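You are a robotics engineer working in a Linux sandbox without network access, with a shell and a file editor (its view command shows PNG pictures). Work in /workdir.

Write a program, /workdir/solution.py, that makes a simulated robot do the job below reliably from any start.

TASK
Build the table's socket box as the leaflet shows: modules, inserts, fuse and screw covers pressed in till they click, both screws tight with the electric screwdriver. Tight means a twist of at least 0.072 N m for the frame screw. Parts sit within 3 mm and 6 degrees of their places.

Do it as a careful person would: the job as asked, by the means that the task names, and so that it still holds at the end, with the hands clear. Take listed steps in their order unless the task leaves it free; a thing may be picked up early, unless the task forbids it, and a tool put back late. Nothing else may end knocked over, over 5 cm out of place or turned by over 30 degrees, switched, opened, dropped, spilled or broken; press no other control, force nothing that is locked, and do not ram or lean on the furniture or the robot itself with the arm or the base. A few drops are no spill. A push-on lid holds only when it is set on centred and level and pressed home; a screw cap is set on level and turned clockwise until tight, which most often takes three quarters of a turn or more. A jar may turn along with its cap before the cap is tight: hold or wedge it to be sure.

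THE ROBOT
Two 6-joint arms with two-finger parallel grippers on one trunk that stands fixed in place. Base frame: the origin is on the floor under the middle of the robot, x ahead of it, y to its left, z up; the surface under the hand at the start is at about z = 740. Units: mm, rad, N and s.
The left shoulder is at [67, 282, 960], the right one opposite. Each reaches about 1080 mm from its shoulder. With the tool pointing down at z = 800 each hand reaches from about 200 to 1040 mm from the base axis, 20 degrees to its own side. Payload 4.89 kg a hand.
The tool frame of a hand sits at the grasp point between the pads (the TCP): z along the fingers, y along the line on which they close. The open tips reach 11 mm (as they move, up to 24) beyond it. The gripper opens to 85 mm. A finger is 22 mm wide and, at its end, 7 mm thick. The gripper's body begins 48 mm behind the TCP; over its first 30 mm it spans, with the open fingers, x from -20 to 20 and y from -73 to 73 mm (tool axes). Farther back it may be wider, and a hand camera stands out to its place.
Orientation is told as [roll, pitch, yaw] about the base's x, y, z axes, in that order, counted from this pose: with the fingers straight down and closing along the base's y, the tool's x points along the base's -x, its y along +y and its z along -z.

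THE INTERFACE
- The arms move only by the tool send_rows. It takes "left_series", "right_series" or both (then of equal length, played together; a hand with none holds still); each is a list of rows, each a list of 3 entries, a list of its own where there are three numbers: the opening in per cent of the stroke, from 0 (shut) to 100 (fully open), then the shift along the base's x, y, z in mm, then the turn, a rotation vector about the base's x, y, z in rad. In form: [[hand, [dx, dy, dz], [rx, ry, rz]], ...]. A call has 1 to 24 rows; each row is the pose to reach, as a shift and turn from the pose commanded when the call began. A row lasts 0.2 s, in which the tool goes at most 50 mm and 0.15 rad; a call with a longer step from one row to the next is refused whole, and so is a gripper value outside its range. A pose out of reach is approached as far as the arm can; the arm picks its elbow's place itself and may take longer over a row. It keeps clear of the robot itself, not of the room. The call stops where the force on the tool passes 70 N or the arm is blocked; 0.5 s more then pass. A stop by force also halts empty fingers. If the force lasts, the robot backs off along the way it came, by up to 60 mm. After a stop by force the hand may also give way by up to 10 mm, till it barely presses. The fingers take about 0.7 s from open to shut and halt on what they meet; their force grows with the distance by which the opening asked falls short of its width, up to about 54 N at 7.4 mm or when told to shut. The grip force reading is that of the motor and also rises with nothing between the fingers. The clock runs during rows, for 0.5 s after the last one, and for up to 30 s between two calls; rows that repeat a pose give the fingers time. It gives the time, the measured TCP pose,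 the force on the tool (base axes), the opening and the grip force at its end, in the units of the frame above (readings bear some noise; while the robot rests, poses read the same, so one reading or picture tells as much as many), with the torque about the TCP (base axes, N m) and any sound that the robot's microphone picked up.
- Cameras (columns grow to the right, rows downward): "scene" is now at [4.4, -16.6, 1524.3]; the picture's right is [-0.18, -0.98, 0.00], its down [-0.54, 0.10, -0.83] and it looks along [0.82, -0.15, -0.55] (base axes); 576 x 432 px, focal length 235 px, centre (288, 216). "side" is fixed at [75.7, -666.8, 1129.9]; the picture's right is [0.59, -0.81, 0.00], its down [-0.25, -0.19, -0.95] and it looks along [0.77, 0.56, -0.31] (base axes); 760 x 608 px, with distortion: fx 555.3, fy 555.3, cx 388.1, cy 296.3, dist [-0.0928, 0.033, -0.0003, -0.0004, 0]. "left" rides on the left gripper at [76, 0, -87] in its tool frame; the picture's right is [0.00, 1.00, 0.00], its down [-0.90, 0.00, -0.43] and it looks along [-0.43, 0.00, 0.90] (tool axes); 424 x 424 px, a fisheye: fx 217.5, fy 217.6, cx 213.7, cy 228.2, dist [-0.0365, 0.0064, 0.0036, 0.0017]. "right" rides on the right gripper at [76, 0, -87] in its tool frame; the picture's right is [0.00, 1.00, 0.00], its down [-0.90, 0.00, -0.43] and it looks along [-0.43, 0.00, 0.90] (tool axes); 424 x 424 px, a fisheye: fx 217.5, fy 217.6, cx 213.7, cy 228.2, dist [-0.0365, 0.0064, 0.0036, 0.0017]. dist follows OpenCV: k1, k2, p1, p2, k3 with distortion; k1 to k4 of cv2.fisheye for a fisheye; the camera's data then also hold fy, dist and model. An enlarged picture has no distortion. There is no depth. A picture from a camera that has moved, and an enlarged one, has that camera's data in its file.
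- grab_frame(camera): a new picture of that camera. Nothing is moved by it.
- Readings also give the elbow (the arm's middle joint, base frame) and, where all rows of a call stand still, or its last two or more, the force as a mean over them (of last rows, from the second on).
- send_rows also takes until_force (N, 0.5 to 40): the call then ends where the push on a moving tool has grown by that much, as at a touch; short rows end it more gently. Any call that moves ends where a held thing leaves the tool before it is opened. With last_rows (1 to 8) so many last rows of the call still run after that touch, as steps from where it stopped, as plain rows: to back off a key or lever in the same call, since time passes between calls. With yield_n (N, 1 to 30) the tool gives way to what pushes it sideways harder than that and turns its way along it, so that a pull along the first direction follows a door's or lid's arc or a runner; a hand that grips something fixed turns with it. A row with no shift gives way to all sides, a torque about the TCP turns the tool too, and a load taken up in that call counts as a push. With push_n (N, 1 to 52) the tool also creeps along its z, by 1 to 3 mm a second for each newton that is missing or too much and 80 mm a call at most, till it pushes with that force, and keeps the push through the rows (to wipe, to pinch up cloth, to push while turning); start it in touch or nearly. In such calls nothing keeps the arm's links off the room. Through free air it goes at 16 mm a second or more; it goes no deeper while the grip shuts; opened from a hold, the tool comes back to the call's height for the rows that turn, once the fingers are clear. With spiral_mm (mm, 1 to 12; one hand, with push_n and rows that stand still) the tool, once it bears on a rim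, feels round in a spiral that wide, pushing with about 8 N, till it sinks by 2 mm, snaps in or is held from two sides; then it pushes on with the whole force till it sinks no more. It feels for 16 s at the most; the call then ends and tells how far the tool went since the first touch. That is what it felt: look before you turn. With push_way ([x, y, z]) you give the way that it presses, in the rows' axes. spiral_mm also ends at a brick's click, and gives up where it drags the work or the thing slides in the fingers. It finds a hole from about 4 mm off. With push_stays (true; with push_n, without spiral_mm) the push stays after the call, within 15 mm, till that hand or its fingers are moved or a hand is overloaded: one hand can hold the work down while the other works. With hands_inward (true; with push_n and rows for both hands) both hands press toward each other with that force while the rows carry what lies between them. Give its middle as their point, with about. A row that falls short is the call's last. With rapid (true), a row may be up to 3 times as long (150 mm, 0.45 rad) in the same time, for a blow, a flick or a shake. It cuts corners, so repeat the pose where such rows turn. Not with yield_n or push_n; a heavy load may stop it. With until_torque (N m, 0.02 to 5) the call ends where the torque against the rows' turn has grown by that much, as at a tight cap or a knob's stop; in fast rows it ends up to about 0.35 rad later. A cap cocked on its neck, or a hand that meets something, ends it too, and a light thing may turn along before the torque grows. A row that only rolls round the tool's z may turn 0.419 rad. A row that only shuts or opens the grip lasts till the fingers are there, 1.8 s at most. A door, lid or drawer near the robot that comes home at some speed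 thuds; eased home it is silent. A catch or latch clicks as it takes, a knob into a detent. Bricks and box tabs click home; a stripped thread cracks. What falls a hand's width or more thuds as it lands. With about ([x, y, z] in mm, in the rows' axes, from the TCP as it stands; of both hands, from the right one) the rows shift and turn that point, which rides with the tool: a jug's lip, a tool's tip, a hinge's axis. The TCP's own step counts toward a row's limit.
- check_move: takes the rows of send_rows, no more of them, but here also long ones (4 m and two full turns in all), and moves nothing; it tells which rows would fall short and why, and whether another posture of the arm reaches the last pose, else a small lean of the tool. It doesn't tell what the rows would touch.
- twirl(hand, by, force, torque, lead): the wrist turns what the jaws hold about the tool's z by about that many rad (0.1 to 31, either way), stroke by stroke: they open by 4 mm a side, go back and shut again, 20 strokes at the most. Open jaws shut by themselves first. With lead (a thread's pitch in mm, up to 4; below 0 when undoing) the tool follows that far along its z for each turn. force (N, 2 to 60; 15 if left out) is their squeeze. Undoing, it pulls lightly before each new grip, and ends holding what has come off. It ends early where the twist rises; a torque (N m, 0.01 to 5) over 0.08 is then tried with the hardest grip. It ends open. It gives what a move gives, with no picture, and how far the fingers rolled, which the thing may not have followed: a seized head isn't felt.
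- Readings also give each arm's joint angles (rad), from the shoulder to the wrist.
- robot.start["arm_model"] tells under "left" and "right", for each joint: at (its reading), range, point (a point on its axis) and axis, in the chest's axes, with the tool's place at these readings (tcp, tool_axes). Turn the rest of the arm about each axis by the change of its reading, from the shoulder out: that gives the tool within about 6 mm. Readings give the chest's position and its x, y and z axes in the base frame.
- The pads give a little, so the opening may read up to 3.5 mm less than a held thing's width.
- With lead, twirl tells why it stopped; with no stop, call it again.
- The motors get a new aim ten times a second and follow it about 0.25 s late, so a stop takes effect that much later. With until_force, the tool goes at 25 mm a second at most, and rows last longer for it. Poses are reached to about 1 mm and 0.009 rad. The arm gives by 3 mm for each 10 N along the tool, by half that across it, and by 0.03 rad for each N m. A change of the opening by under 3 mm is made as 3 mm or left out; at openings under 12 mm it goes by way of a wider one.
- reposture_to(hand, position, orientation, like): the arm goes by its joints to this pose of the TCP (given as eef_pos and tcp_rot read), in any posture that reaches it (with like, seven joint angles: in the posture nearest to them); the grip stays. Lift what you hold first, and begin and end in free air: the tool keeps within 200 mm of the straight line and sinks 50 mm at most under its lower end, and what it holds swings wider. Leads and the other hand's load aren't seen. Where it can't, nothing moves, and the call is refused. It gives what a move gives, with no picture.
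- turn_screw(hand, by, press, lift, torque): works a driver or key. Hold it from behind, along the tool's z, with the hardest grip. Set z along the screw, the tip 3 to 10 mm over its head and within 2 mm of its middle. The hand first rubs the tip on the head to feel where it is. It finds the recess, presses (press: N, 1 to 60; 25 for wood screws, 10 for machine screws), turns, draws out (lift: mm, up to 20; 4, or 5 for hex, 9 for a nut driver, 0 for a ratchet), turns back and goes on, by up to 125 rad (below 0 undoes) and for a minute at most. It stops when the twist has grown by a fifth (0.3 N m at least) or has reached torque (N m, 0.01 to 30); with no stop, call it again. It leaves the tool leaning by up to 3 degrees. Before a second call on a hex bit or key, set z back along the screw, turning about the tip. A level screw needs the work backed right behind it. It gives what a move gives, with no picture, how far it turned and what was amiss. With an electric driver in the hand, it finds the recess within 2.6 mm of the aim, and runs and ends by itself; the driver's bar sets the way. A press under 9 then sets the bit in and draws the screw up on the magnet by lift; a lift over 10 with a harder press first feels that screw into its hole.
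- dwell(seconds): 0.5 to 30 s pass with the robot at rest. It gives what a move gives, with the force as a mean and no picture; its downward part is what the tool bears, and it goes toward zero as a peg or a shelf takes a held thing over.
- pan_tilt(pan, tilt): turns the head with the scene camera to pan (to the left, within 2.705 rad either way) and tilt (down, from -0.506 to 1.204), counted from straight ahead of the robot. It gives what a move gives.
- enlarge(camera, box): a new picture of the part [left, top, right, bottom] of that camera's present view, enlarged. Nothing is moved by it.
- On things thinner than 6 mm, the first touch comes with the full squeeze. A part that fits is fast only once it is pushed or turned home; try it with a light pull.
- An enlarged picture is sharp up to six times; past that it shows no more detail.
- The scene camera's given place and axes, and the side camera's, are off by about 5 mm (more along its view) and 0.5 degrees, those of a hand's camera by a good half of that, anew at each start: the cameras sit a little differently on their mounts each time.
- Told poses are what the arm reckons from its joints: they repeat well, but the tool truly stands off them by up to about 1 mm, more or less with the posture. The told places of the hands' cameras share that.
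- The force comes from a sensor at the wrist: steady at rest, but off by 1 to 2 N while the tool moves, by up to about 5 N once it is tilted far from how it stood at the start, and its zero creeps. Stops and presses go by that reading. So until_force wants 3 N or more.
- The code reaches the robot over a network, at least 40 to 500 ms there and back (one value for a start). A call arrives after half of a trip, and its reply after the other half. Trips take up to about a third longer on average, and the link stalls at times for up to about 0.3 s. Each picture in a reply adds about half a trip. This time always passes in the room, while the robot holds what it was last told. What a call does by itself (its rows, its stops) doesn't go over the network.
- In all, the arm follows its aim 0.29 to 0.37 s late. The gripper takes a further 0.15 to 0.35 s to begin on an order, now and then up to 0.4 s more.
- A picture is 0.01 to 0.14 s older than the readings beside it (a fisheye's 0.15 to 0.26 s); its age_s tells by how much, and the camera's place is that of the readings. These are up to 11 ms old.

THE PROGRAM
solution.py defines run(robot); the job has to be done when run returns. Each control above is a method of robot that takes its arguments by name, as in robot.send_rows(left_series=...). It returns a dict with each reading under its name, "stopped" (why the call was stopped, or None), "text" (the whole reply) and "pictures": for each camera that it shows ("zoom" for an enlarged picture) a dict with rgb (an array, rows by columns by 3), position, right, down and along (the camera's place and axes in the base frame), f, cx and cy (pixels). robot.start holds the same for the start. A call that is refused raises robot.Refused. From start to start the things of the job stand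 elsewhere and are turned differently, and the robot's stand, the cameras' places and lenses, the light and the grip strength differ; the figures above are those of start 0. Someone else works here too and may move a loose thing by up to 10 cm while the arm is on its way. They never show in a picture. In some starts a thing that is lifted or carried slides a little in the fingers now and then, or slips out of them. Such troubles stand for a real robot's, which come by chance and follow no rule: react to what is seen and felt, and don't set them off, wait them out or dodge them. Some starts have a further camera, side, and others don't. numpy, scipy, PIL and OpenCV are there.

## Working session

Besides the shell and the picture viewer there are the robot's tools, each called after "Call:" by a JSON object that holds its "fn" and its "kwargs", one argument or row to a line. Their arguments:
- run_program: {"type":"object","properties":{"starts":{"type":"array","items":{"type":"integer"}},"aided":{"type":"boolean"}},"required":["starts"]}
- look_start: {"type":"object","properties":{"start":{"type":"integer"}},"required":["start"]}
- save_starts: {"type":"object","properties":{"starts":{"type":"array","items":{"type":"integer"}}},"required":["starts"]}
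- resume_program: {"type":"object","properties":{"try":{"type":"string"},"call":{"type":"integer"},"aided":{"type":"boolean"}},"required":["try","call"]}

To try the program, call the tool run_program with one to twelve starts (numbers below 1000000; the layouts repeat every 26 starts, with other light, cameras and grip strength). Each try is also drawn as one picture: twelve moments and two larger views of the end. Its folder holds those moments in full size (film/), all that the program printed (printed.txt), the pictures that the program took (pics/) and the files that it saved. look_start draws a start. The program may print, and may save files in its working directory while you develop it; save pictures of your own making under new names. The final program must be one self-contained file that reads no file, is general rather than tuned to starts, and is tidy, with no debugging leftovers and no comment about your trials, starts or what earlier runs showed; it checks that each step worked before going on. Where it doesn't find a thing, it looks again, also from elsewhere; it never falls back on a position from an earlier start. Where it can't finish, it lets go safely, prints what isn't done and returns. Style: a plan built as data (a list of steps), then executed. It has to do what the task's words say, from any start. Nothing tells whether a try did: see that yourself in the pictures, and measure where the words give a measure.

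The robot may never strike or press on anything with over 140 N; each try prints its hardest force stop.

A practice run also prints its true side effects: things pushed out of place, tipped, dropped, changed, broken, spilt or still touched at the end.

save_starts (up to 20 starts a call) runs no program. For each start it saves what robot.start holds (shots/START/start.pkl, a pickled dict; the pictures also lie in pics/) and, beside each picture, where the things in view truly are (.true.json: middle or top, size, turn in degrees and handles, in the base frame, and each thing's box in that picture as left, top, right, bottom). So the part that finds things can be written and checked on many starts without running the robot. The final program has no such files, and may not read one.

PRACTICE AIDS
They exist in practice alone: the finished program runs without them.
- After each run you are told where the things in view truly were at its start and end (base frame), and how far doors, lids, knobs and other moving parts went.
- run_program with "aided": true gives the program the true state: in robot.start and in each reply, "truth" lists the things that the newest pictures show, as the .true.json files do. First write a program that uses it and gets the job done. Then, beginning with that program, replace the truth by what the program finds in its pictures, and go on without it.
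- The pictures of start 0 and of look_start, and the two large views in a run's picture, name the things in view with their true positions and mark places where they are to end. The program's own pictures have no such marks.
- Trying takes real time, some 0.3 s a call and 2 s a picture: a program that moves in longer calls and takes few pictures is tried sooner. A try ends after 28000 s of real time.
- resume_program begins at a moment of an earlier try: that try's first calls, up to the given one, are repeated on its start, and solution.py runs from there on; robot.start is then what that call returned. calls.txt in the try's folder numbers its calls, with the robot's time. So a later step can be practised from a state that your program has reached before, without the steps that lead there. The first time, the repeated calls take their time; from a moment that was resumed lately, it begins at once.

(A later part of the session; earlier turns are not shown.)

Call:
{"fn": "run_program", "kwargs": {
  "starts": [61,62,63,64,65,67,68,69,70,71,72,73]
}}

```text
start 61: the program ran to its end; ended at 1144 s after 499 calls; force stops 2, the hardest at 79 N; side effects: none; picture: runs/068_start61/film.png
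truly, at the start (base frame, mm): socket box housing middle [830.0, 100.0, 760.0], turned -90.0 degrees; power inlet middle [900.0, -25.0, 753.0], turned 106.0 degrees; cable grommet middle [683.0, -248.0, 753.0], turned -3.0 degrees; trim frame middle [710.0, 100.0, 745.0], turned -90.0 degrees; switch module middle [766.0, 374.0, 763.0], turned 75.0 degrees; mains module middle [945.0, 163.0, 762.0], turned 178.0 degrees; mains module middle [1033.0, 467.0, 762.0], turned 101.0 degrees; charger module middle [931.0, 34.0, 762.0], turned 171.0 degrees; grey jack carrier middle [672.0, 426.0, 762.0], turned 96.0 degrees; beige jack carrier middle [665.0, 342.0, 762.0], turned -14.0 degrees; blue network insert middle [691.0, -322.0, 747.0], turned -101.0 degrees; yellow network insert middle [754.0, -224.0, 747.0], turned -178.0 degrees; purple video insert middle [680.0, -127.0, 747.0], turned 170.0 degrees; green audio insert middle [875.0, -320.0, 747.0], turned 24.0 degrees; fuse carrier middle [643.0, -174.0, 746.0], turned -149.0 degrees; frame screw middle [624.0, -226.0, 743.0], turned 157.0 degrees
truly, at the end (base frame, mm): socket box housing middle [830.0, 100.0, 760.0], turned -90.0 degrees; power inlet middle [830.0, 274.0, 767.0], turned 90.0 degrees; cable grommet middle [830.0, -74.0, 767.0], turned -90.0 degrees; trim frame middle [710.0, 100.0, 745.0], turned -90.0 degrees; switch module middle [830.0, 222.0, 771.0], turned -90.0 degrees; mains module middle [830.0, 173.0, 770.0], turned 90.0 degrees; mains module middle [830.0, 124.0, 770.0], turned 90.0 degrees; charger module middle [830.0, 75.0, 770.0], turned 90.0 degrees; grey jack carrier middle [830.0, 26.0, 770.0], turned -90.0 degrees; beige jack carrier middle [666.0, 334.0, 762.0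], turned -14.0 degrees; blue network insert middle [718.0, 376.0, 753.0], turned -176.0 degrees; yellow network insert middle [754.0, -224.0, 747.0], turned -178.0 degrees; purple video insert middle [677.0, 334.0, 790.0], turned 166.0 degrees; green audio insert middle [875.0, -320.0, 747.0], turned 24.0 degrees; fuse carrier middle [651.0, -197.0, 746.0], turned 110.0 degrees; frame screw middle [624.0, -226.0, 743.0], turned 157.0 degrees
fit carrier the beige carrier: the right arm did not get through (stopped in row 12 (right hand): the held thing left the tool; the commanded pose is now the measured one)
fit carrier the beige carrier: the left arm did not get through (stopped in row 2 (left hand): the force on the tool passed its limit at 79 N (the readings are from after the stop); the commanded pose is now the measured one)
fit carrier the beige carrier: the left arm did not get through (stopped in row 3 (left hand): the force on the tool changed by as much as was asked; the commanded pose now lies on the row's line, as far along as the tool got)
fit carrier the beige carrier: the left arm did not get through (stopped in row 3 (left hand): the force on the tool changed by as much as was asked; the commanded pose now lies on the row's line, as far along as the tool got)
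fit carrier the beige carrier: the left arm did not get through (stopped in row 3 (left hand): the force on the tool changed by as much as was asked; the commanded pose now lies on the row's line, as far along as the tool got)
fit carrier the beige carrier: the left arm did not get through (stopped in row 3 (left hand): the force on the tool changed by as much as was asked; the commanded pose now lies on the row's line, as far along as the tool got)
Not done: fit carrier the beige carrier; fit in the fuse; fit in the blue insert; fit in the yellow insert; fit in the purple insert; fit in the green insert; fit in the frame; put in the screw 1; put in the screw 2; tighten the screw 1; tighten the screw 2; put in the driver; fit in the cover 1; fit in the cover 2

start 62: the program ran to its end; ended at 1875 s after 874 calls; force stops 0; side effects: none; picture: runs/068_start62/film.png
truly, at the start (base frame, mm): socket box housing middle [868.0, -61.0, 760.0], turned -107.0 degrees; power inlet middle [677.0, -366.0, 753.0], turned 74.0 degrees; cable grommet middle [765.0, -387.0, 753.0], turned -14.0 degrees; trim frame middle [710.0, -50.0, 745.0], turned -90.0 degrees; switch module middle [676.0, 417.0, 763.0], turned 154.0 degrees; mains module middle [797.0, 247.0, 762.0], turned 100.0 degrees; mains module middle [840.0, 403.0, 762.0], turned -117.0 degrees; charger module middle [876.0, 285.0, 762.0], turned 56.0 degrees; grey jack carrier middle [678.0, 284.0, 762.0], turned 29.0 degrees; beige jack carrier middle [823.0, 168.0, 762.0], turned -112.0 degrees; blue network insert middle [756.0, -457.0, 747.0], turned 135.0 degrees; yellow network insert middle [764.0, -91.0, 747.0], turned 80.0 degrees; purple video insert middle [688.0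, -295.0, 747.0], turned -53.0 degrees; green audio insert middle [681.0, -463.0, 747.0], turned 9.0 degrees; fuse carrier middle [862.0, -438.0, 746.0], turned 128.0 degrees; frame screw middle [722.0, -353.0, 744.0], turned 41.0 degrees
truly, at the end (base frame, mm): socket box housing middle [867.0, -61.0, 760.0], turned -106.0 degrees; power inlet middle [915.0, 105.0, 767.0], turned 74.0 degrees; cable grommet middle [818.0, -228.0, 767.0], turned -106.0 degrees; trim frame middle [867.0, -61.0, 785.0], turned -106.0 degrees; switch module middle [901.0, 56.0, 771.0], turned -107.0 degrees; mains module middle [888.0, 9.0, 770.0], turned 74.0 degrees; mains module middle [874.0, -38.0, 770.0], turned -106.0 degrees; charger module middle [860.0, -85.0, 770.0], turned 74.0 degrees; grey jack carrier middle [846.0, -132.0, 770.0], turned -107.0 degrees; beige jack carrier middle [832.0, -179.0, 770.0], turned -106.0 degrees; blue network insert middle [849.0, -122.0, 782.0], turned -106.0 degrees; yellow network insert middle [843.0, -142.0, 782.0], turned 73.0 degrees; purple video insert middle [835.0, -169.0, 782.0], turned -106.0 degrees; green audio insert middle [829.0, -189.0, 782.0], turned -105.0 degrees; fuse carrier middle [898.0, 46.0, 784.0], turned -91.0 degrees; frame screw middle [911.0, 87.0, 785.0], turned 35.0 degrees
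The socket box is built.

start 63: the program ran to its end; ended at 1517 s after 827 calls; force stops 0; side effects: tbox dome1 on the floor; picture: runs/068_start63/film.png
truly, at the start (base frame, mm): socket box housing middle [831.0, 51.0, 760.0], turned -92.0 degrees; power inlet middle [995.0, -2.0, 753.0], turned -53.0 degrees; cable grommet middle [662.0, -221.0, 753.0], turned 67.0 degrees; trim frame middle [675.0, 171.0, 745.0], turned 89.0 degrees; switch module middle [965.0, 292.0, 763.0], turned 137.0 degrees; mains module middle [834.0, 276.0, 762.0], turned 95.0 degrees; mains module middle [998.0, 188.0, 762.0], turned 70.0 degrees; charger module middle [927.0, 488.0, 762.0], turned -50.0 degrees; grey jack carrier middle [739.0, 447.0, 762.0], turned -51.0 degrees; beige jack carrier middle [851.0, 367.0, 762.0], turned -85.0 degrees; blue network insert middle [822.0, -369.0, 747.0], turned 34.0 degrees; yellow network insert middle [922.0, -121.0, 747.0], turned -80.0 degrees; purple video insert middle [772.0, -269.0, 747.0], turned 21.0 degrees; green audio insert middle [722.0, -71.0, 747.0], turned -39.0 degrees; fuse carrier middle [744.0, -329.0, 746.0], turned -92.0 degrees; frame screw middle [627.0, -117.0, 744.0], turned -164.0 degrees
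truly, at the end (base frame, mm): 
fit in the frame: the frame does not go home
fit in the frame: the frame does not go home
fit in the frame: the frame does not go home
fit in the frame: the frame does not go home
fit in the frame: the frame does not go home
fit in the frame: the frame does not go home
Not done: fit in the frame; put in the screw 1; put in the screw 2; tighten the screw 1; tighten the screw 2; put in the driver; fit in the cover 1; fit in the cover 2

start 64: the program ran to its end; ended at 1974 s after 860 calls; force stops 0; side effects: none; picture: runs/068_start64/film.png
truly, at the start (base frame, mm): socket box housing middle [838.0, 79.0, 760.0], turned -88.0 degrees; power inlet middle [647.0, -462.0, 753.0], turned -84.0 degrees; cable grommet middle [997.0, -358.0, 753.0], turned -169.0 degrees; trim frame middle [696.0, 136.0, 745.0], turned -92.0 degrees; switch module middle [742.0, 421.0, 763.0], turned -146.0 degrees; mains module middle [819.0, 404.0, 762.0], turned -94.0 degrees; mains module middle [952.0, 439.0, 762.0], turned 69.0 degrees; charger module middle [938.0, 98.0, 762.0], turned -132.0 degrees; grey jack carrier middle [651.0, 433.0, 762.0], turned 149.0 degrees; beige jack carrier middle [898.0, 322.0, 762.0], turned 93.0 degrees; blue network insert middle [899.0, -320.0, 747.0], turned -1.0 degrees; yellow network insert middle [735.0, -219.0, 747.0], turned -68.0 degrees; purple video insert middle [753.0, -142.0, 747.0], turned 173.0 degrees; green audio insert middle [734.0, -347.0, 747.0], turned -5.0 degrees; fuse carrier middle [664.0, -327.0, 746.0], turned -91.0 degrees; frame screw middle [775.0, 19.0, 744.0], turned -126.0 degrees
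truly, at the end (base frame, mm): socket box housing middle [837.0, 77.0, 760.0], turned -88.0 degrees; power inlet middle [831.0, 251.0, 767.0], turned 92.0 degrees; cable grommet middle [844.0, -96.0, 767.0], turned -88.0 degrees; trim frame middle [837.0, 78.0, 785.0], turned -88.0 degrees; switch module middle [833.0, 200.0, 772.0], turned -88.0 degrees; mains module middle [837.0, 102.0, 770.0], turned 92.0 degrees; mains module middle [835.0, 151.0, 770.0], turned -88.0 degrees; charger module middle [838.0, 53.0, 770.0], turned -88.0 degrees; grey jack carrier middle [840.0, 4.0, 770.0], turned -88.0 degrees; beige jack carrier middle [842.0, -45.0, 770.0], turned -88.0 degrees; blue network insert middle [840.0, 15.0, 782.0], turned -88.0 degrees; yellow network insert middle [841.0, -6.0, 782.0], turned -87.0 degrees; purple video insert middle [842.0, -34.0, 782.0], turned -90.0 degrees; green audio insert middle [842.0, -55.0, 782.0], turned -88.0 degrees; fuse carrier middle [833.0, 189.0, 785.0], turned -150.0 degrees; frame screw middle [843.0, -77.0, 785.0], turned 73.0 degrees
fit in the blue insert: the blue insert is not where it was
The socket box is built.

start 65: the program ran to its end; ended at 1886 s after 911 calls; force stops 0; side effects: none; picture: runs/068_start65/film.png
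truly, at the start (base frame, mm): socket box housing middle [836.0, 3.0, 760.0], turned -92.0 degrees; power inlet middle [655.0, -305.0, 753.0], turned 28.0 degrees; cable grommet middle [738.0, -291.0, 753.0], turned -125.0 degrees; trim frame middle [673.0, -5.0, 745.0], turned -86.0 degrees; switch module middle [671.0, 236.0, 763.0], turned -155.0 degrees; mains module middle [928.0, 268.0, 762.0], turned -30.0 degrees; mains module middle [1036.0, 366.0, 762.0], turned -56.0 degrees; charger module middle [867.0, 349.0, 762.0], turned -109.0 degrees; grey jack carrier middle [756.0, 373.0, 762.0], turned 19.0 degrees; beige jack carrier middle [925.0, 88.0, 762.0], turned -35.0 degrees; blue network insert middle [881.0, -321.0, 747.0], turned 97.0 degrees; yellow network insert middle [973.0, -351.0, 747.0], turned -51.0 degrees; purple video insert middle [943.0, -180.0, 747.0], turned 96.0 degrees; green audio insert middle [741.0, -232.0, 747.0], turned -52.0 degrees; fuse carrier middle [956.0, -30.0, 746.0], turned 4.0 degrees; frame screw middle [945.0, 20.0, 744.0], turned 123.0 degrees
truly, at the end (base frame, mm): socket box housing middle [836.0, 3.0, 760.0], turned -92.0 degrees; power inlet middle [842.0, 177.0, 767.0], turned 88.0 degrees; cable grommet middle [831.0, -170.0, 767.0], turned -92.0 degrees; trim frame middle [837.0, 3.0, 785.0], turned -92.0 degrees; switch module middle [840.0, 126.0, 771.0], turned -92.0 degrees; mains module middle [839.0, 77.0, 770.0], turned -92.0 degrees; mains module middle [837.0, 28.0, 770.0], turned -92.0 degrees; charger module middle [836.0, -21.0, 770.0], turned 88.0 degrees; grey jack carrier middle [834.0, -70.0, 770.0], turned -92.0 degrees; beige jack carrier middle [833.0, -119.0, 770.0], turned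 -92.0 degrees; blue network insert middle [835.0, -60.0, 782.0], turned -92.0 degrees; yellow network insert middle [834.0, -81.0, 782.0], turned -91.0 degrees; purple video insert middle [833.0, -109.0, 782.0], turned 88.0 degrees; green audio insert middle [832.0, -130.0, 782.0], turned -94.0 degrees; fuse carrier middle [840.0, 115.0, 784.0], turned -119.0 degrees; frame screw middle [832.0, -152.0, 785.0], turned 80.0 degrees
fit in the switch: the switch is not where it was
The socket box is built.

start 67: the program ran to its end; ended at 1929 s after 936 calls; force stops 0; side effects: none; picture: runs/068_start67/film.png
truly, at the start (base frame, mm): socket box housing middle [812.0, 65.0, 760.0], turned 91.0 degrees; power inlet middle [645.0, 38.0, 753.0], turned 109.0 degrees; cable grommet middle [728.0, -328.0, 753.0], turned 150.0 degrees; trim frame middle [731.0, 39.0, 745.0], turned -91.0 degrees; switch module middle [946.0, 483.0, 763.0], turned 102.0 degrees; mains module middle [920.0, 213.0, 762.0], turned -165.0 degrees; mains module middle [921.0, 356.0, 762.0], turned 6.0 degrees; charger module middle [842.0, 387.0, 762.0], turned -12.0 degrees; grey jack carrier middle [731.0, 455.0, 762.0], turned 103.0 degrees; beige jack carrier middle [747.0, 304.0, 762.0], turned 5.0 degrees; blue network insert middle [685.0, -188.0, 747.0], turned 44.0 degrees; yellow network insert middle [931.0, 2.0, 747.0], turned 18.0 degrees; purple video insert middle [902.0, -55.0, 747.0], turned 54.0 degrees; green audio insert middle [732.0, -235.0, 747.0], turned 158.0 degrees; fuse carrier middle [877.0, -379.0, 746.0], turned -52.0 degrees; frame screw middle [867.0, -462.0, 743.0], turned -119.0 degrees
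truly, at the end (base frame, mm): socket box housing middle [808.0, 63.0, 760.0], turned 90.0 degrees; power inlet middle [809.0, -110.0, 767.0], turned -89.0 degrees; cable grommet middle [807.0, 236.0, 767.0], turned 90.0 degrees; trim frame middle [808.0, 63.0, 785.0], turned -90.0 degrees; switch module middle [809.0, -59.0, 771.0], turned 90.0 degrees; mains module middle [808.0, -10.0, 770.0], turned 90.0 degrees; mains module middle [808.0, 39.0, 770.0], turned -90.0 degrees; charger module middle [808.0, 88.0, 770.0], turned -90.0 degrees; grey jack carrier middle [807.0, 137.0, 770.0], turned 91.0 degrees; beige jack carrier middle [807.0, 186.0, 770.0], turned 90.0 degrees; blue network insert middle [807.0, 126.0, 782.0], turned 91.0 degrees; yellow network insert middle [807.0, 147.0, 782.0], turned 91.0 degrees; purple video insert middle [807.0, 175.0, 782.0], turned 91.0 degrees; green audio insert middle [807.0, 196.0, 782.0], turned -89.0 degrees; fuse carrier middle [809.0, -48.0, 784.0], turned 165.0 degrees; frame screw middle [809.0, -92.0, 785.0], turned 97.0 degrees
fit in the cover 2: the cover 2 does not go in
The socket box is built.

start 68: the program ran to its end; ended at 1623 s after 786 calls; force stops 0; side effects: none; picture: runs/068_start68/film.png
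truly, at the start (base frame, mm): socket box housing middle [843.0, -102.0, 760.0], turned -86.0 degrees; power inlet middle [763.0, -486.0, 753.0], turned -158.0 degrees; cable grommet middle [942.0, -210.0, 753.0], turned 34.0 degrees; trim frame middle [716.0, -77.0, 745.0], turned -90.0 degrees; switch module middle [756.0, 157.0, 763.0], turned 3.0 degrees; mains module middle [945.0, 123.0, 762.0], turned -150.0 degrees; mains module middle [1000.0, -73.0, 762.0], turned 65.0 degrees; charger module middle [682.0, 280.0, 762.0], turned -159.0 degrees; grey jack carrier middle [770.0, 313.0, 762.0], turned -140.0 degrees; beige jack carrier middle [845.0, 156.0, 762.0], turned -143.0 degrees; blue network insert middle [653.0, -171.0, 747.0], turned 46.0 degrees; yellow network insert middle [832.0, -562.0, 747.0], turned 144.0 degrees; purple video insert middle [700.0, -288.0, 747.0], turned 148.0 degrees; green audio insert middle [767.0, -389.0, 747.0], turned -81.0 degrees; fuse carrier middle [697.0, -532.0, 746.0], turned 153.0 degrees; frame screw middle [696.0, -452.0, 744.0], turned 159.0 degrees
truly, at the end (base frame, mm): socket box housing middle [843.0, -102.0, 760.0], turned -86.0 degrees; power inlet middle [832.0, 71.0, 767.0], turned 93.0 degrees; cable grommet middle [855.0, -276.0, 767.0], turned -87.0 degrees; trim frame middle [843.0, -103.0, 785.0], turned -86.0 degrees; switch module middle [835.0, 20.0, 771.0], turned -86.0 degrees; mains module middle [839.0, -29.0, 770.0], turned 94.0 degrees; mains module middle [842.0, -78.0, 770.0], turned 94.0 degrees; charger module middle [845.0, -127.0, 770.0], turned 94.0 degrees; grey jack carrier middle [848.0, -175.0, 770.0], turned -86.0 degrees; beige jack carrier middle [851.0, -224.0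, 770.0], turned -86.0 degrees; blue network insert middle [847.0, -165.0, 782.0], turned 96.0 degrees; yellow network insert middle [849.0, -186.0, 782.0], turned -85.0 degrees; purple video insert middle [850.0, -214.0, 782.0], turned 93.0 degrees; green audio insert middle [852.0, -235.0, 782.0], turned -85.0 degrees; fuse carrier middle [836.0, 9.0, 784.0], turned -146.0 degrees; frame screw middle [833.0, 53.0, 785.0], turned 35.0 degrees
The socket box is built.

start 69: the program ran to its end; ended at 2051 s after 996 calls; force stops 0; side effects: none; picture: runs/068_start69/film.png
truly, at the start (base frame, mm): socket box housing middle [830.0, 100.0, 760.0], turned -90.0 degrees; power inlet middle [697.0, -154.0, 753.0], turned -53.0 degrees; cable grommet middle [970.0, 19.0, 753.0], turned 56.0 degrees; trim frame middle [712.0, 193.0, 745.0], turned -104.0 degrees; switch module middle [787.0, 443.0, 763.0], turned 17.0 degrees; mains module middle [949.0, 516.0, 762.0], turned -19.0 degrees; mains module middle [678.0, 517.0, 762.0], turned -98.0 degrees; charger module middle [963.0, 143.0, 762.0], turned -160.0 degrees; grey jack carrier middle [917.0, 367.0, 762.0], turned -40.0 degrees; beige jack carrier middle [939.0, 282.0, 762.0], turned -114.0 degrees; blue network insert middle [757.0, -318.0, 747.0], turned 149.0 degrees; yellow network insert middle [969.0, -296.0, 747.0], turned 165.0 degrees; purple video insert middle [716.0, -56.0, 747.0], turned -87.0 degrees; green audio insert middle [724.0, -270.0, 747.0], turned 54.0 degrees; fuse carrier middle [632.0, -259.0, 746.0], turned 81.0 degrees; screw cover middle [720.0, -412.0, 745.0], turned -39.0 degrees
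truly, at the end (base frame, mm): socket box housing middle [832.0, 99.0, 760.0], turned -89.0 degrees; power inlet middle [830.0, 272.0, 767.0], turned 91.0 degrees; cable grommet middle [834.0, -74.0, 767.0], turned -89.0 degrees; trim frame middle [832.0, 99.0, 785.0], turned 91.0 degrees; switch module middle [831.0, 221.0, 771.0], turned -89.0 degrees; mains module middle [832.0, 172.0, 770.0], turned -89.0 degrees; mains module middle [832.0, 123.0, 770.0], turned 90.0 degrees; charger module middle [833.0, 74.0, 770.0], turned -90.0 degrees; grey jack carrier middle [833.0, 25.0, 770.0], turned -90.0 degrees; beige jack carrier middle [834.0, -24.0, 770.0], turned -90.0 degrees; blue network insert middle [833.0, 36.0, 782.0], turned 90.0 degrees; yellow network insert middle [833.0, 15.0, 782.0], turned -90.0 degrees; purple video insert middle [834.0, -13.0, 782.0], turned 89.0 degrees; green audio insert middle [834.0, -34.0, 782.0], turned -90.0 degrees; fuse carrier middle [831.0, 210.0, 784.0], turned -149.0 degrees; screw cover middle [834.0, -56.0, 797.0], turned 58.0 degrees
put in the screw 1: the fingers missed the screw 1
fit in the cover 1: the cover 1 does not go in
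The socket box is built.

start 70: the program ran to its end; ended at 2327 s after 1129 calls; force stops 0; side effects: none; picture: runs/068_start70/film.png
truly, at the start (base frame, mm): socket box housing middle [831.0, 27.0, 760.0], turned -89.0 degrees; power inlet middle [900.0, -47.0, 753.0], turned 119.0 degrees; cable grommet middle [758.0, -413.0, 753.0], turned 166.0 degrees; trim frame middle [730.0, 41.0, 745.0], turned -93.0 degrees; switch module middle [825.0, 383.0, 763.0], turned 78.0 degrees; mains module middle [802.0, 293.0, 762.0], turned -61.0 degrees; mains module middle [689.0, 515.0, 762.0], turned 45.0 degrees; charger module middle [955.0, 123.0, 762.0], turned -166.0 degrees; grey jack carrier middle [666.0, 347.0, 762.0], turned -21.0 degrees; beige jack carrier middle [1002.0, 507.0, 762.0], turned 160.0 degrees; blue network insert middle [711.0, -301.0, 747.0], turned -34.0 degrees; yellow network insert middle [815.0, -427.0, 747.0], turned 174.0 degrees; purple video insert middle [742.0, -182.0, 747.0], turned -107.0 degrees; green audio insert middle [645.0, -246.0, 747.0], turned -39.0 degrees; fuse carrier middle [880.0, -307.0, 746.0], turned -120.0 degrees; frame screw middle [935.0, 54.0, 743.0], turned 171.0 degrees
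truly, at the end (base frame, mm): socket box housing middle [830.0, 26.0, 760.0], turned -90.0 degrees; power inlet middle [831.0, 199.0, 767.0], turned 90.0 degrees; cable grommet middle [830.0, -148.0, 767.0], turned -90.0 degrees; trim frame middle [829.0, 26.0, 785.0], turned -90.0 degrees; switch module middle [830.0, 148.0, 771.0], turned -90.0 degrees; mains module middle [830.0, 50.0, 770.0], turned -90.0 degrees; mains module middle [830.0, 99.0, 770.0], turned -90.0 degrees; charger module middle [830.0, 1.0, 770.0], turned 90.0 degrees; grey jack carrier middle [830.0, -48.0, 770.0], turned -90.0 degrees; beige jack carrier middle [830.0, -97.0, 770.0], turned -90.0 degrees; blue network insert middle [830.0, -37.0, 782.0], turned -90.0 degrees; yellow network insert middle [830.0, -58.0, 782.0], turned -90.0 degrees; purple video insert middle [830.0, -86.0, 782.0], turned -90.0 degrees; green audio insert middle [830.0, -107.0, 782.0], turned -92.0 degrees; fuse carrier middle [830.0, 137.0, 784.0], turned 26.0 degrees; frame screw middle [830.0, 181.0, 785.0], turned 4.0 degrees
fit carrier the beige carrier: the left arm did not get through (stopped in row 19 (left hand): the held thing left the tool; the commanded pose is now the measured one)
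fit in the fuse: the right arm did not get through (stopped in row 16 (right hand): the held thing left the tool; the commanded pose is now the measured one)
fit in the fuse: the right arm did not get through (stopped in row 4 (right hand): the held thing left the tool; the commanded pose is now the measured one)
fit in the fuse: the left arm did not get through (stopped in row 15 (left hand): the held thing left the tool; the commanded pose is now the measured one)
The socket box is built.

start 71: the program ran to its end; ended at 1883 s after 931 calls; force stops 0; side effects: none; picture: runs/068_start71/film.png
truly, at the start (base frame, mm): socket box housing middle [796.0, 80.0, 760.0], turned -90.0 degrees; power inlet middle [939.0, -51.0, 753.0], turned -70.0 degrees; cable grommet middle [885.0, 0.0, 753.0], turned 143.0 degrees; trim frame middle [690.0, 36.0, 745.0], turned -80.0 degrees; switch module middle [923.0, 214.0, 763.0], turned 64.0 degrees; mains module middle [807.0, 350.0, 762.0], turned 39.0 degrees; mains module middle [934.0, 549.0, 762.0], turned -67.0 degrees; charger module middle [834.0, 426.0, 762.0], turned 88.0 degrees; grey jack carrier middle [727.0, 389.0, 762.0], turned 144.0 degrees; beige jack carrier middle [1018.0, 379.0, 762.0], turned 50.0 degrees; blue network insert middle [778.0, -468.0, 747.0], turned 70.0 degrees; yellow network insert middle [680.0, -376.0, 747.0], turned 139.0 degrees; purple video insert middle [775.0, -212.0, 747.0], turned 115.0 degrees; green audio insert middle [704.0, -295.0, 747.0], turned 130.0 degrees; fuse carrier middle [705.0, -247.0, 746.0], turned 79.0 degrees; frame screw middle [634.0, -236.0, 744.0], turned -145.0 degrees
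truly, at the end (base frame, mm): socket box housing middle [791.0, 81.0, 760.0], turned -88.0 degrees; power inlet middle [786.0, 255.0, 767.0], turned 92.0 degrees; cable grommet middle [796.0, -92.0, 767.0], turned -88.0 degrees; trim frame middle [791.0, 82.0, 785.0], turned -88.0 degrees; switch module middle [787.0, 204.0, 771.0], turned -88.0 degrees; mains module middle [790.0, 106.0, 770.0], turned -88.0 degrees; mains module middle [789.0, 155.0, 770.0], turned -88.0 degrees; charger module middle [792.0, 57.0, 770.0], turned -88.0 degrees; grey jack carrier middle [793.0, 8.0, 770.0], turned -88.0 degrees; beige jack carrier middle [794.0, -41.0, 770.0], turned -88.0 degrees; blue network insert middle [792.0, 18.0, 782.0], turned -88.0 degrees; yellow network insert middle [793.0, -3.0, 782.0], turned -90.0 degrees; purple video insert middle [794.0, -31.0, 782.0], turned 91.0 degrees; green audio insert middle [794.0, -52.0, 782.0], turned -88.0 degrees; fuse carrier middle [788.0, 193.0, 784.0], turned -91.0 degrees; frame screw middle [795.0, -74.0, 785.0], turned -92.0 degrees
fit carrier the grey carrier: the blue insert is not where it was
The socket box is built.

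start 72: the program ran to its end; ended at 2007 s after 973 calls; force stops 0; side effects: none; picture: runs/068_start72/film.png
truly, at the start (base frame, mm): socket box housing middle [791.0, -4.0, 760.0], turned 91.0 degrees; power inlet middle [888.0, -93.0, 753.0], turned -174.0 degrees; cable grommet middle [624.0, -105.0, 753.0], turned 90.0 degrees; trim frame middle [703.0, -62.0, 745.0], turned -89.0 degrees; switch module middle [797.0, 235.0, 763.0], turned 20.0 degrees; mains module middle [891.0, 35.0, 762.0], turned 124.0 degrees; mains module middle [737.0, 396.0, 762.0], turned -117.0 degrees; charger module middle [710.0, 259.0, 762.0], turned 140.0 degrees; grey jack carrier middle [893.0, 159.0, 762.0], turned -135.0 degrees; beige jack carrier middle [956.0, 365.0, 762.0], turned -161.0 degrees; blue network insert middle [853.0, -528.0, 747.0], turned -45.0 degrees; yellow network insert middle [734.0, -285.0, 747.0], turned -169.0 degrees; purple video insert middle [930.0, -445.0, 747.0], turned 168.0 degrees; green audio insert middle [736.0, -498.0, 747.0], turned -83.0 degrees; fuse carrier middle [860.0, -183.0, 746.0], turned 52.0 degrees; screw cover middle [653.0, -343.0, 745.0], turned -53.0 degrees
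truly, at the end (base frame, mm): socket box housing middle [790.0, -4.0, 760.0], turned 90.0 degrees; power inlet middle [792.0, -177.0, 767.0], turned -89.0 degrees; cable grommet middle [789.0, 169.0, 767.0], turned 91.0 degrees; trim frame middle [791.0, -5.0, 785.0], turned -89.0 degrees; switch module middle [791.0, -127.0, 771.0], turned 90.0 degrees; mains module middle [791.0, -78.0, 770.0], turned 90.0 degrees; mains module middle [791.0, -29.0, 770.0], turned 90.0 degrees; charger module middle [790.0, 20.0, 770.0], turned 90.0 degrees; grey jack carrier middle [790.0, 69.0, 770.0], turned 90.0 degrees; beige jack carrier middle [790.0, 118.0, 770.0], turned 91.0 degrees; blue network insert middle [790.0, 59.0, 782.0], turned -90.0 degrees; yellow network insert middle [790.0, 80.0, 782.0], turned 91.0 degrees; purple video insert middle [790.0, 108.0, 782.0], turned 91.0 degrees; green audio insert middle [790.0, 129.0, 782.0], turned -91.0 degrees; fuse carrier middle [791.0, -116.0, 784.0], turned 131.0 degrees; frame screw middle [791.0, -159.0, 785.0], turned 67.0 degrees
fit in the inlet: the inlet is not where it was
fit carrier the grey carrier: the fingers did not get down to the blue insert
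The socket box is built.

start 73: the program ran to its end; ended at 1683 s after 851 calls; force stops 0; side effects: none; picture: runs/068_start73/film.png
truly, at the start (base frame, mm): socket box housing middle [830.0, 100.0, 760.0], turned -90.0 degrees; power inlet middle [721.0, 19.0, 753.0], turned 95.0 degrees; cable grommet middle [917.0, -60.0, 753.0], turned 33.0 degrees; trim frame middle [649.0, 58.0, 745.0], turned 91.0 degrees; switch module middle [816.0, 369.0, 763.0], turned -62.0 degrees; mains module middle [916.0, 255.0, 762.0], turned -101.0 degrees; mains module middle [812.0, 467.0, 762.0], turned 117.0 degrees; charger module middle [660.0, 512.0, 762.0], turned 6.0 degrees; grey jack carrier middle [899.0, 436.0, 762.0], turned -66.0 degrees; beige jack carrier middle [677.0, 415.0, 762.0], turned 8.0 degrees; blue network insert middle [746.0, -166.0, 747.0], turned -123.0 degrees; yellow network insert middle [738.0, 201.0, 747.0], turned -36.0 degrees; purple video insert middle [796.0, -417.0, 747.0], turned -150.0 degrees; green audio insert middle [883.0, -240.0, 747.0], turned 87.0 degrees; fuse carrier middle [791.0, -270.0, 746.0], turned -154.0 degrees; frame screw middle [683.0, -190.0, 744.0], turned 87.0 degrees
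truly, at the end (base frame, mm): socket box housing middle [830.0, 100.0, 760.0], turned -90.0 degrees; power inlet middle [830.0, 274.0, 767.0], turned 90.0 degrees; cable grommet middle [829.0, -73.0, 767.0], turned -91.0 degrees; trim frame middle [829.0, 100.0, 785.0], turned 90.0 degrees; switch module middle [830.0, 223.0, 771.0], turned -91.0 degrees; mains module middle [830.0, 174.0, 770.0], turned 90.0 degrees; mains module middle [830.0, 125.0, 770.0], turned 90.0 degrees; charger module middle [830.0, 76.0, 770.0], turned -90.0 degrees; grey jack carrier middle [829.0, 27.0, 770.0], turned -90.0 degrees; beige jack carrier middle [829.0, -22.0, 770.0], turned -90.0 degrees; blue network insert middle [829.0, 37.0, 782.0], turned 88.0 degrees; yellow network insert middle [829.0, 16.0, 782.0], turned -89.0 degrees; purple video insert middle [829.0, -12.0, 782.0], turned 90.0 degrees; green audio insert middle [829.0, -33.0, 782.0], turned -90.0 degrees; fuse carrier middle [830.0, 212.0, 784.0], turned -132.0 degrees; frame screw middle [829.0, -55.0, 785.0], turned 111.0 degrees
fit in the switch: the switch is not where it was
The socket box is built.
```

View /workdir/runs/068_start63/film.png

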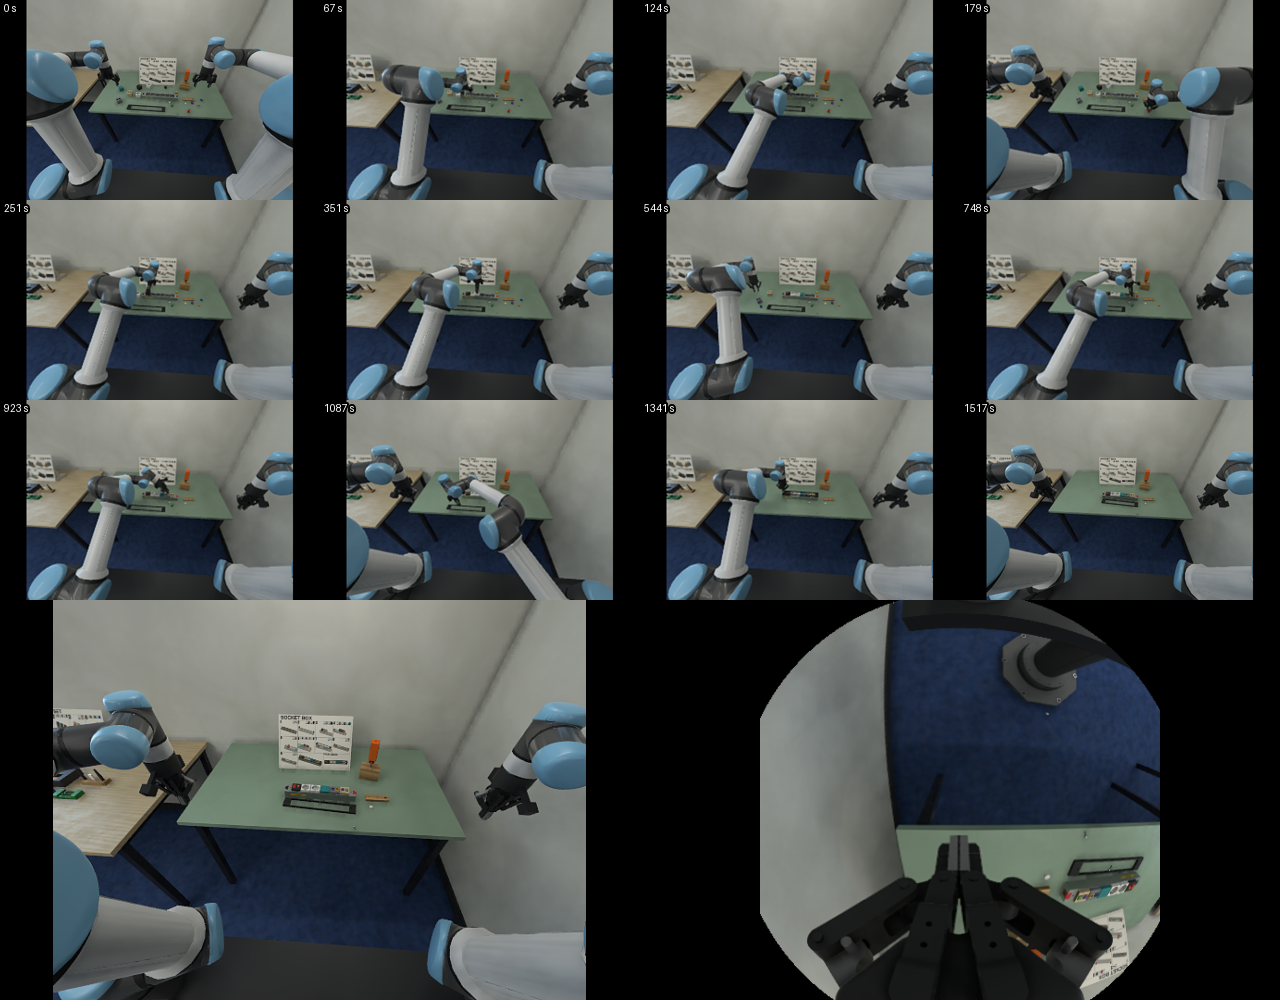

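```bash
cd /workdir && ls runs/068_start63 && ls runs/068_start63/film && ls runs/068_start63/pics | wc -l && head -30 runs/068_start63/calls.txt | cut -c1-250 && cat runs/068_start63/printed.txt | head -30 | cut -c1-300
```

```text
calls.txt
film
film.png
pics
printed.txt
solution.py
00_0s.png
01_67s.png
02_124s.png
03_179s.png
04_251s.png
05_351s.png
06_544s.png
07_748s.png
08_923s.png
09_1087s.png
10_1341s.png
11_1517s.png
322
1 1.1 s send_rows
2 2.2 s send_rows
3 4.1 s send_rows
4 6.7 s send_rows
5 6.8 s enlarge
6 7.2 s enlarge
7 9.2 s send_rows
8 9.3 s enlarge
9 11.2 s send_rows
10 11.3 s enlarge
11 13.0 s send_rows
12 13.1 s enlarge
13 15.0 s send_rows
14 15.1 s enlarge
15 17.0 s send_rows
16 17.1 s enlarge
17 20.2 s send_rows
18 22.7 s send_rows
19 22.8 s enlarge
20 23.2 s enlarge
21 25.1 s send_rows
22 25.2 s enlarge
23 28.0 s send_rows
24 28.0 s enlarge
25 30.6 s send_rows
26 30.7 s enlarge
27 32.6 s send_rows
28 32.7 s enlarge
29 34.8 s send_rows
30 34.9 s enlarge
fit in the frame: the frame does not go home
fit in the frame: the frame does not go home
fit in the frame: the frame does not go home
fit in the frame: the frame does not go home
fit in the frame: the frame does not go home
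fit in the frame: the frame does not go home
Not done: fit in the frame; put in the screw 1; put in the screw 2; tighten the screw 1; tighten the screw 2; put in the driver; fit in the cover 1; fit in the cover 2
```

```bash
cd /workdir && ls runs/068_start63/pics | grep png | tail -100 | tr '\n' ' '; echo; cat dev/d.py; awk '$2>1080 && $2<1260' runs/068_start63/calls.txt | tr '\n' ';' | cut -c1-6000
```

```text
363_zoom.png 369_zoom.png 376_zoom.png 385_zoom.png 399_zoom.png 405_zoom.png 409_zoom.png 416_zoom.png 432_zoom.png 439_zoom.png 449_zoom.png 451_zoom.png 466_zoom.png 470_zoom.png 477_zoom.png 479_zoom.png 494_zoom.png 498_zoom.png 508_zoom.png 510_zoom.png 524_zoom.png 528_zoom.png 531_zoom.png 535_zoom.png 538_zoom.png 543_zoom.png 550_zoom.png 564_zoom.png 571_zoom.png 580_zoom.png 582_zoom.png 598_zoom.png 599_zoom.png 600_zoom.png 604_zoom.png 605_zoom.png 614_zoom.png 615_zoom.png 617_zoom.png 618_zoom.png 648_zoom.png 650_zoom.png 652_zoom.png 654_zoom.png 656_zoom.png 658_zoom.png 662_zoom.png 664_zoom.png 666_zoom.png 668_zoom.png 670_zoom.png 672_zoom.png 693_zoom.png 695_zoom.png 697_zoom.png 699_zoom.png 701_zoom.png 703_zoom.png 707_zoom.png 709_zoom.png 711_zoom.png 713_zoom.png 715_zoom.png 717_zoom.png 740_zoom.png 742_zoom.png 744_zoom.png 746_zoom.png 748_zoom.png 750_zoom.png 754_zoom.png 756_zoom.png 758_zoom.png 760_zoom.png 762_zoom.png 764_zoom.png 785_zoom.png 787_zoom.png 789_zoom.png 791_zoom.png 793_zoom.png 795_zoom.png 799_zoom.png 801_zoom.png 803_zoom.png 805_zoom.png 807_zoom.png 809_zoom.png 828_zoom.png 830_zoom.png 832_zoom.png 834_zoom.png 836_zoom.png 838_zoom.png 842_zoom.png 844_zoom.png 846_zoom.png 848_zoom.png 850_zoom.png 852_zoom.png 
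import sys,glob,cv2,numpy as np,os
run=sorted(glob.glob('/workdir/runs/*'),key=os.path.getmtime)[-1] if sys.argv[1]=='-' else glob.glob(f'/workdir/runs/{sys.argv[1]}*')[-1]
fs=sorted(glob.glob(run+'/d*.jpg')); ids=[]
for a in sys.argv[2].split(','):
    ids+=list(range(int(a.split(':')[0]),int(a.split(':')[1])+1)) if ':' in a else [int(a)]
ims=[cv2.imread(fs[i]) for i in ids if i<len(fs)]; size=int(sys.argv[3]) if len(sys.argv)>3 else 400; cols=min(len(ims),1600//size)
M=np.zeros(((len(ims)+cols-1)//cols*size,cols*size,3),'u1')
for k,im in enumerate(ims): M[k//cols*size:(k//cols+1)*size,k%cols*size:(k%cols+1)*size]=cv2.resize(im,(size,size),interpolation=cv2.INTER_AREA)
cv2.imwrite('/workdir/pics/m.png',M)
539 1080.3 s send_rows;540 1081.9 s send_rows;541 1083.2 s send_rows;542 1084.5 s send_rows;543 1087.4 s send_rows;544 1089.3 s send_rows;545 1089.4 s enlarge;546 1089.5 s enlarge;547 1089.7 s enlarge;548 1093.0 s send_rows;549 1094.8 s send_rows;550 1097.8 s send_rows;551 1097.9 s enlarge;552 1098.0 s enlarge;553 1099.5 s send_rows;554 1103.1 s send_rows;555 1104.7 s send_rows;556 1105.8 s send_rows;557 1107.7 s send_rows;558 1108.9 s send_rows;559 1111.8 s send_rows;560 1115.6 s send_rows;561 1115.7 s enlarge;562 1115.8 s enlarge;563 1119.8 s send_rows;564 1119.9 s enlarge;565 1120.0 s enlarge;566 1122.7 s send_rows;567 1124.7 s send_rows;568 1126.4 s send_rows;569 1130.5 s send_rows;570 1132.2 s send_rows;571 1133.6 s send_rows;572 1137.7 s send_rows;573 1141.7 s send_rows;574 1143.7 s send_rows;575 1144.9 s send_rows;576 1146.6 s send_rows;577 1148.3 s send_rows;578 1149.9 s send_rows;579 1151.6 s send_rows;580 1152.7 s send_rows;581 1153.7 s send_rows;582 1154.9 s send_rows;583 1156.0 s send_rows;584 1157.1 s send_rows;585 1158.2 s send_rows;586 1159.2 s send_rows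;587 1160.3 s send_rows;588 1161.4 s send_rows;589 1163.7 s send_rows;590 1164.7 s send_rows;591 1166.2 s send_rows;592 1169.5 s send_rows;593 1172.1 s send_rows;594 1172.2 s enlarge;595 1174.3 s send_rows;596 1174.3 s enlarge;597 1176.3 s send_rows;598 1176.4 s enlarge;599 1178.1 s send_rows;600 1178.2 s enlarge;601 1180.3 s send_rows;602 1180.3 s enlarge;603 1182.4 s send_rows;604 1182.5 s enlarge;605 1184.4 s send_rows;606 1187.5 s send_rows;607 1190.0 s send_rows;608 1190.1 s enlarge;609 1192.1 s send_rows;610 1192.2 s enlarge;611 1194.3 s send_rows;612 1194.4 s enlarge;613 1196.1 s send_rows;614 1196.2 s enlarge;615 1198.1 s send_rows;616 1198.2 s enlarge;617 1200.1 s send_rows;618 1200.2 s enlarge;619 1206.0 s send_rows;620 1208.7 s send_rows;621 1210.6 s send_rows;622 1211.8 s send_rows;623 1213.5 s send_rows;624 1215.2 s send_rows;625 1216.9 s send_rows;626 1218.5 s send_rows;627 1219.6 s send_rows;628 1220.7 s send_rows;629 1221.8 s send_rows;630 1222.8 s send_rows;631 1223.9 s send_rows;632 1225.0 s send_rows;633 1226.1 s send_rows;634 1227.5 s send_rows;635 1228.6 s send_rows;636 1231.9 s send_rows;637 1234.2 s send_rows;638 1234.2 s enlarge;639 1236.2 s send_rows;640 1236.2 s enlarge;641 1238.2 s send_rows;642 1238.2 s enlarge;643 1240.0 s send_rows;644 1240.0 s enlarge;645 1242.0 s send_rows;646 1242.0 s enlarge;647 1244.1 s send_rows;648 1244.2 s enlarge;649 1245.9 s send_rows;650 1248.8 s send_rows;651 1251.3 s send_rows;652 1251.4 s enlarge;653 1253.4 s send_rows;654 1253.5 s enlarge;655 1255.6 s send_rows;656 1255.7 s enlarge;657 1257.4 s send_rows;658 1257.5 s enlarge;659 1259.4 s send_rows;660 1259.5 s enlarge;
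```

```bash
cd /workdir && cat > dev/p.py <<'E'
import sys,glob,cv2,numpy as np,os
run=glob.glob(f'/workdir/runs/{sys.argv[1]}*')[-1]
fs=sorted(glob.glob(run+'/pics/*.png'),key=lambda f:int(os.path.basename(f).split('_')[0]))
a,b=map(int,sys.argv[2].split(':'))
fs=[f for f in fs if a<=int(os.path.basename(f).split('_')[0])<=b]
size=int(sys.argv[3]) if len(sys.argv)>3 else 400; cols=min(len(fs),1600//size)
M=np.zeros(((len(fs)+cols-1)//cols*size,cols*size,3),'u1')
for k,f in enumerate(fs):
    im=cv2.resize(cv2.imread(f),(size,size),interpolation=cv2.INTER_AREA); cv2.putText(im,os.path.basename(f)[:-4],(3,14),0,0.5,(0,255,255),1)
    M[k//cols*size:(k//cols+1)*size,k%cols*size:(k%cols+1)*size]=im
cv2.imwrite('/workdir/pics/m.png',M)
E
python3 dev/p.py 068_start63 564:620 400
```

```text
(no output)
```

View /workdir/pics/m.png

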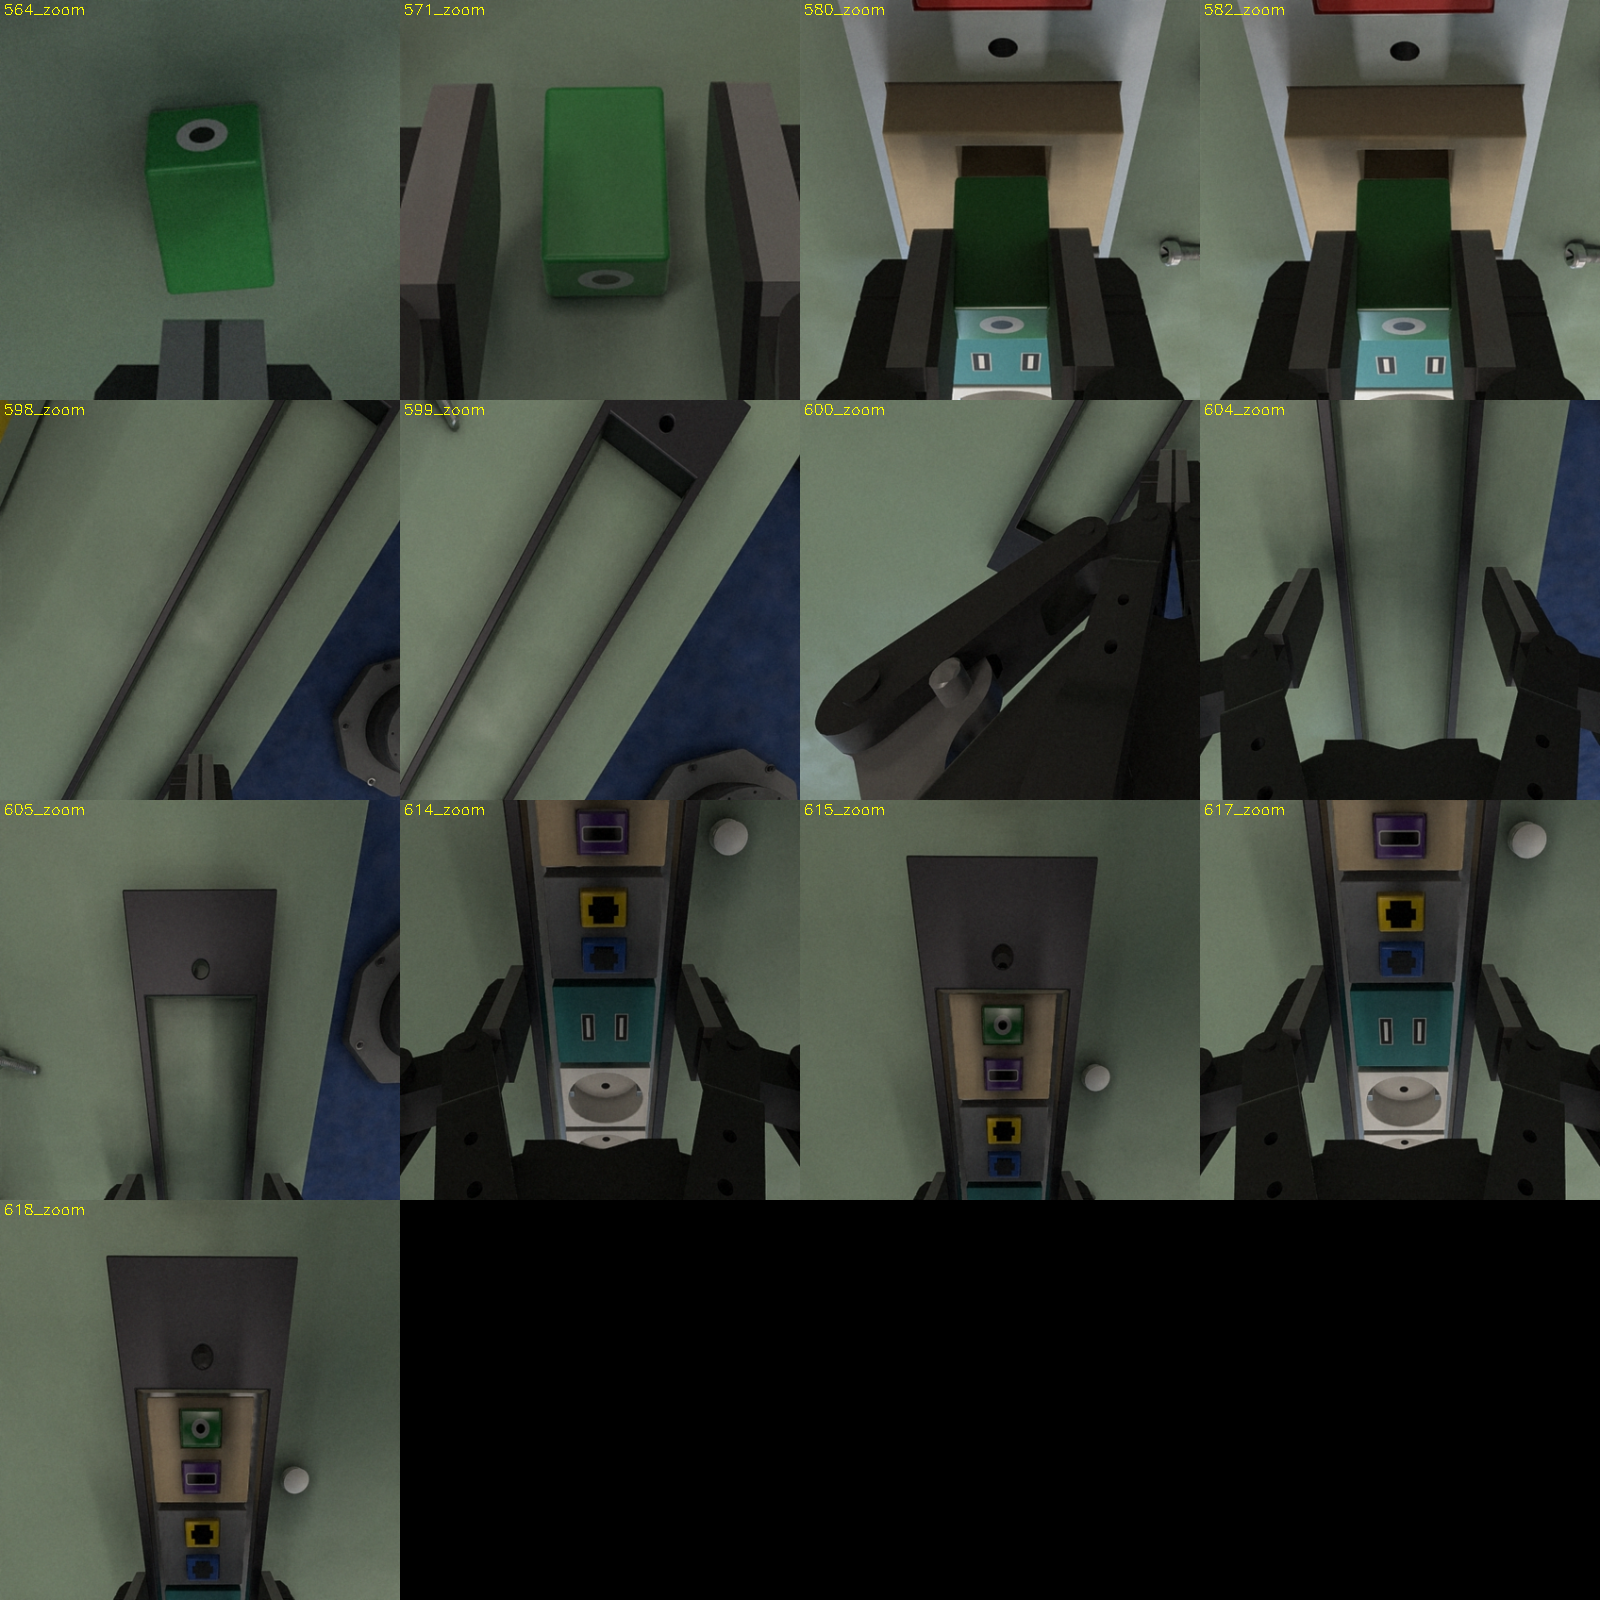

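```bash
cd /workdir && python3 dev/p.py 068_start63 648:672 400
```

```text
(no output)
```

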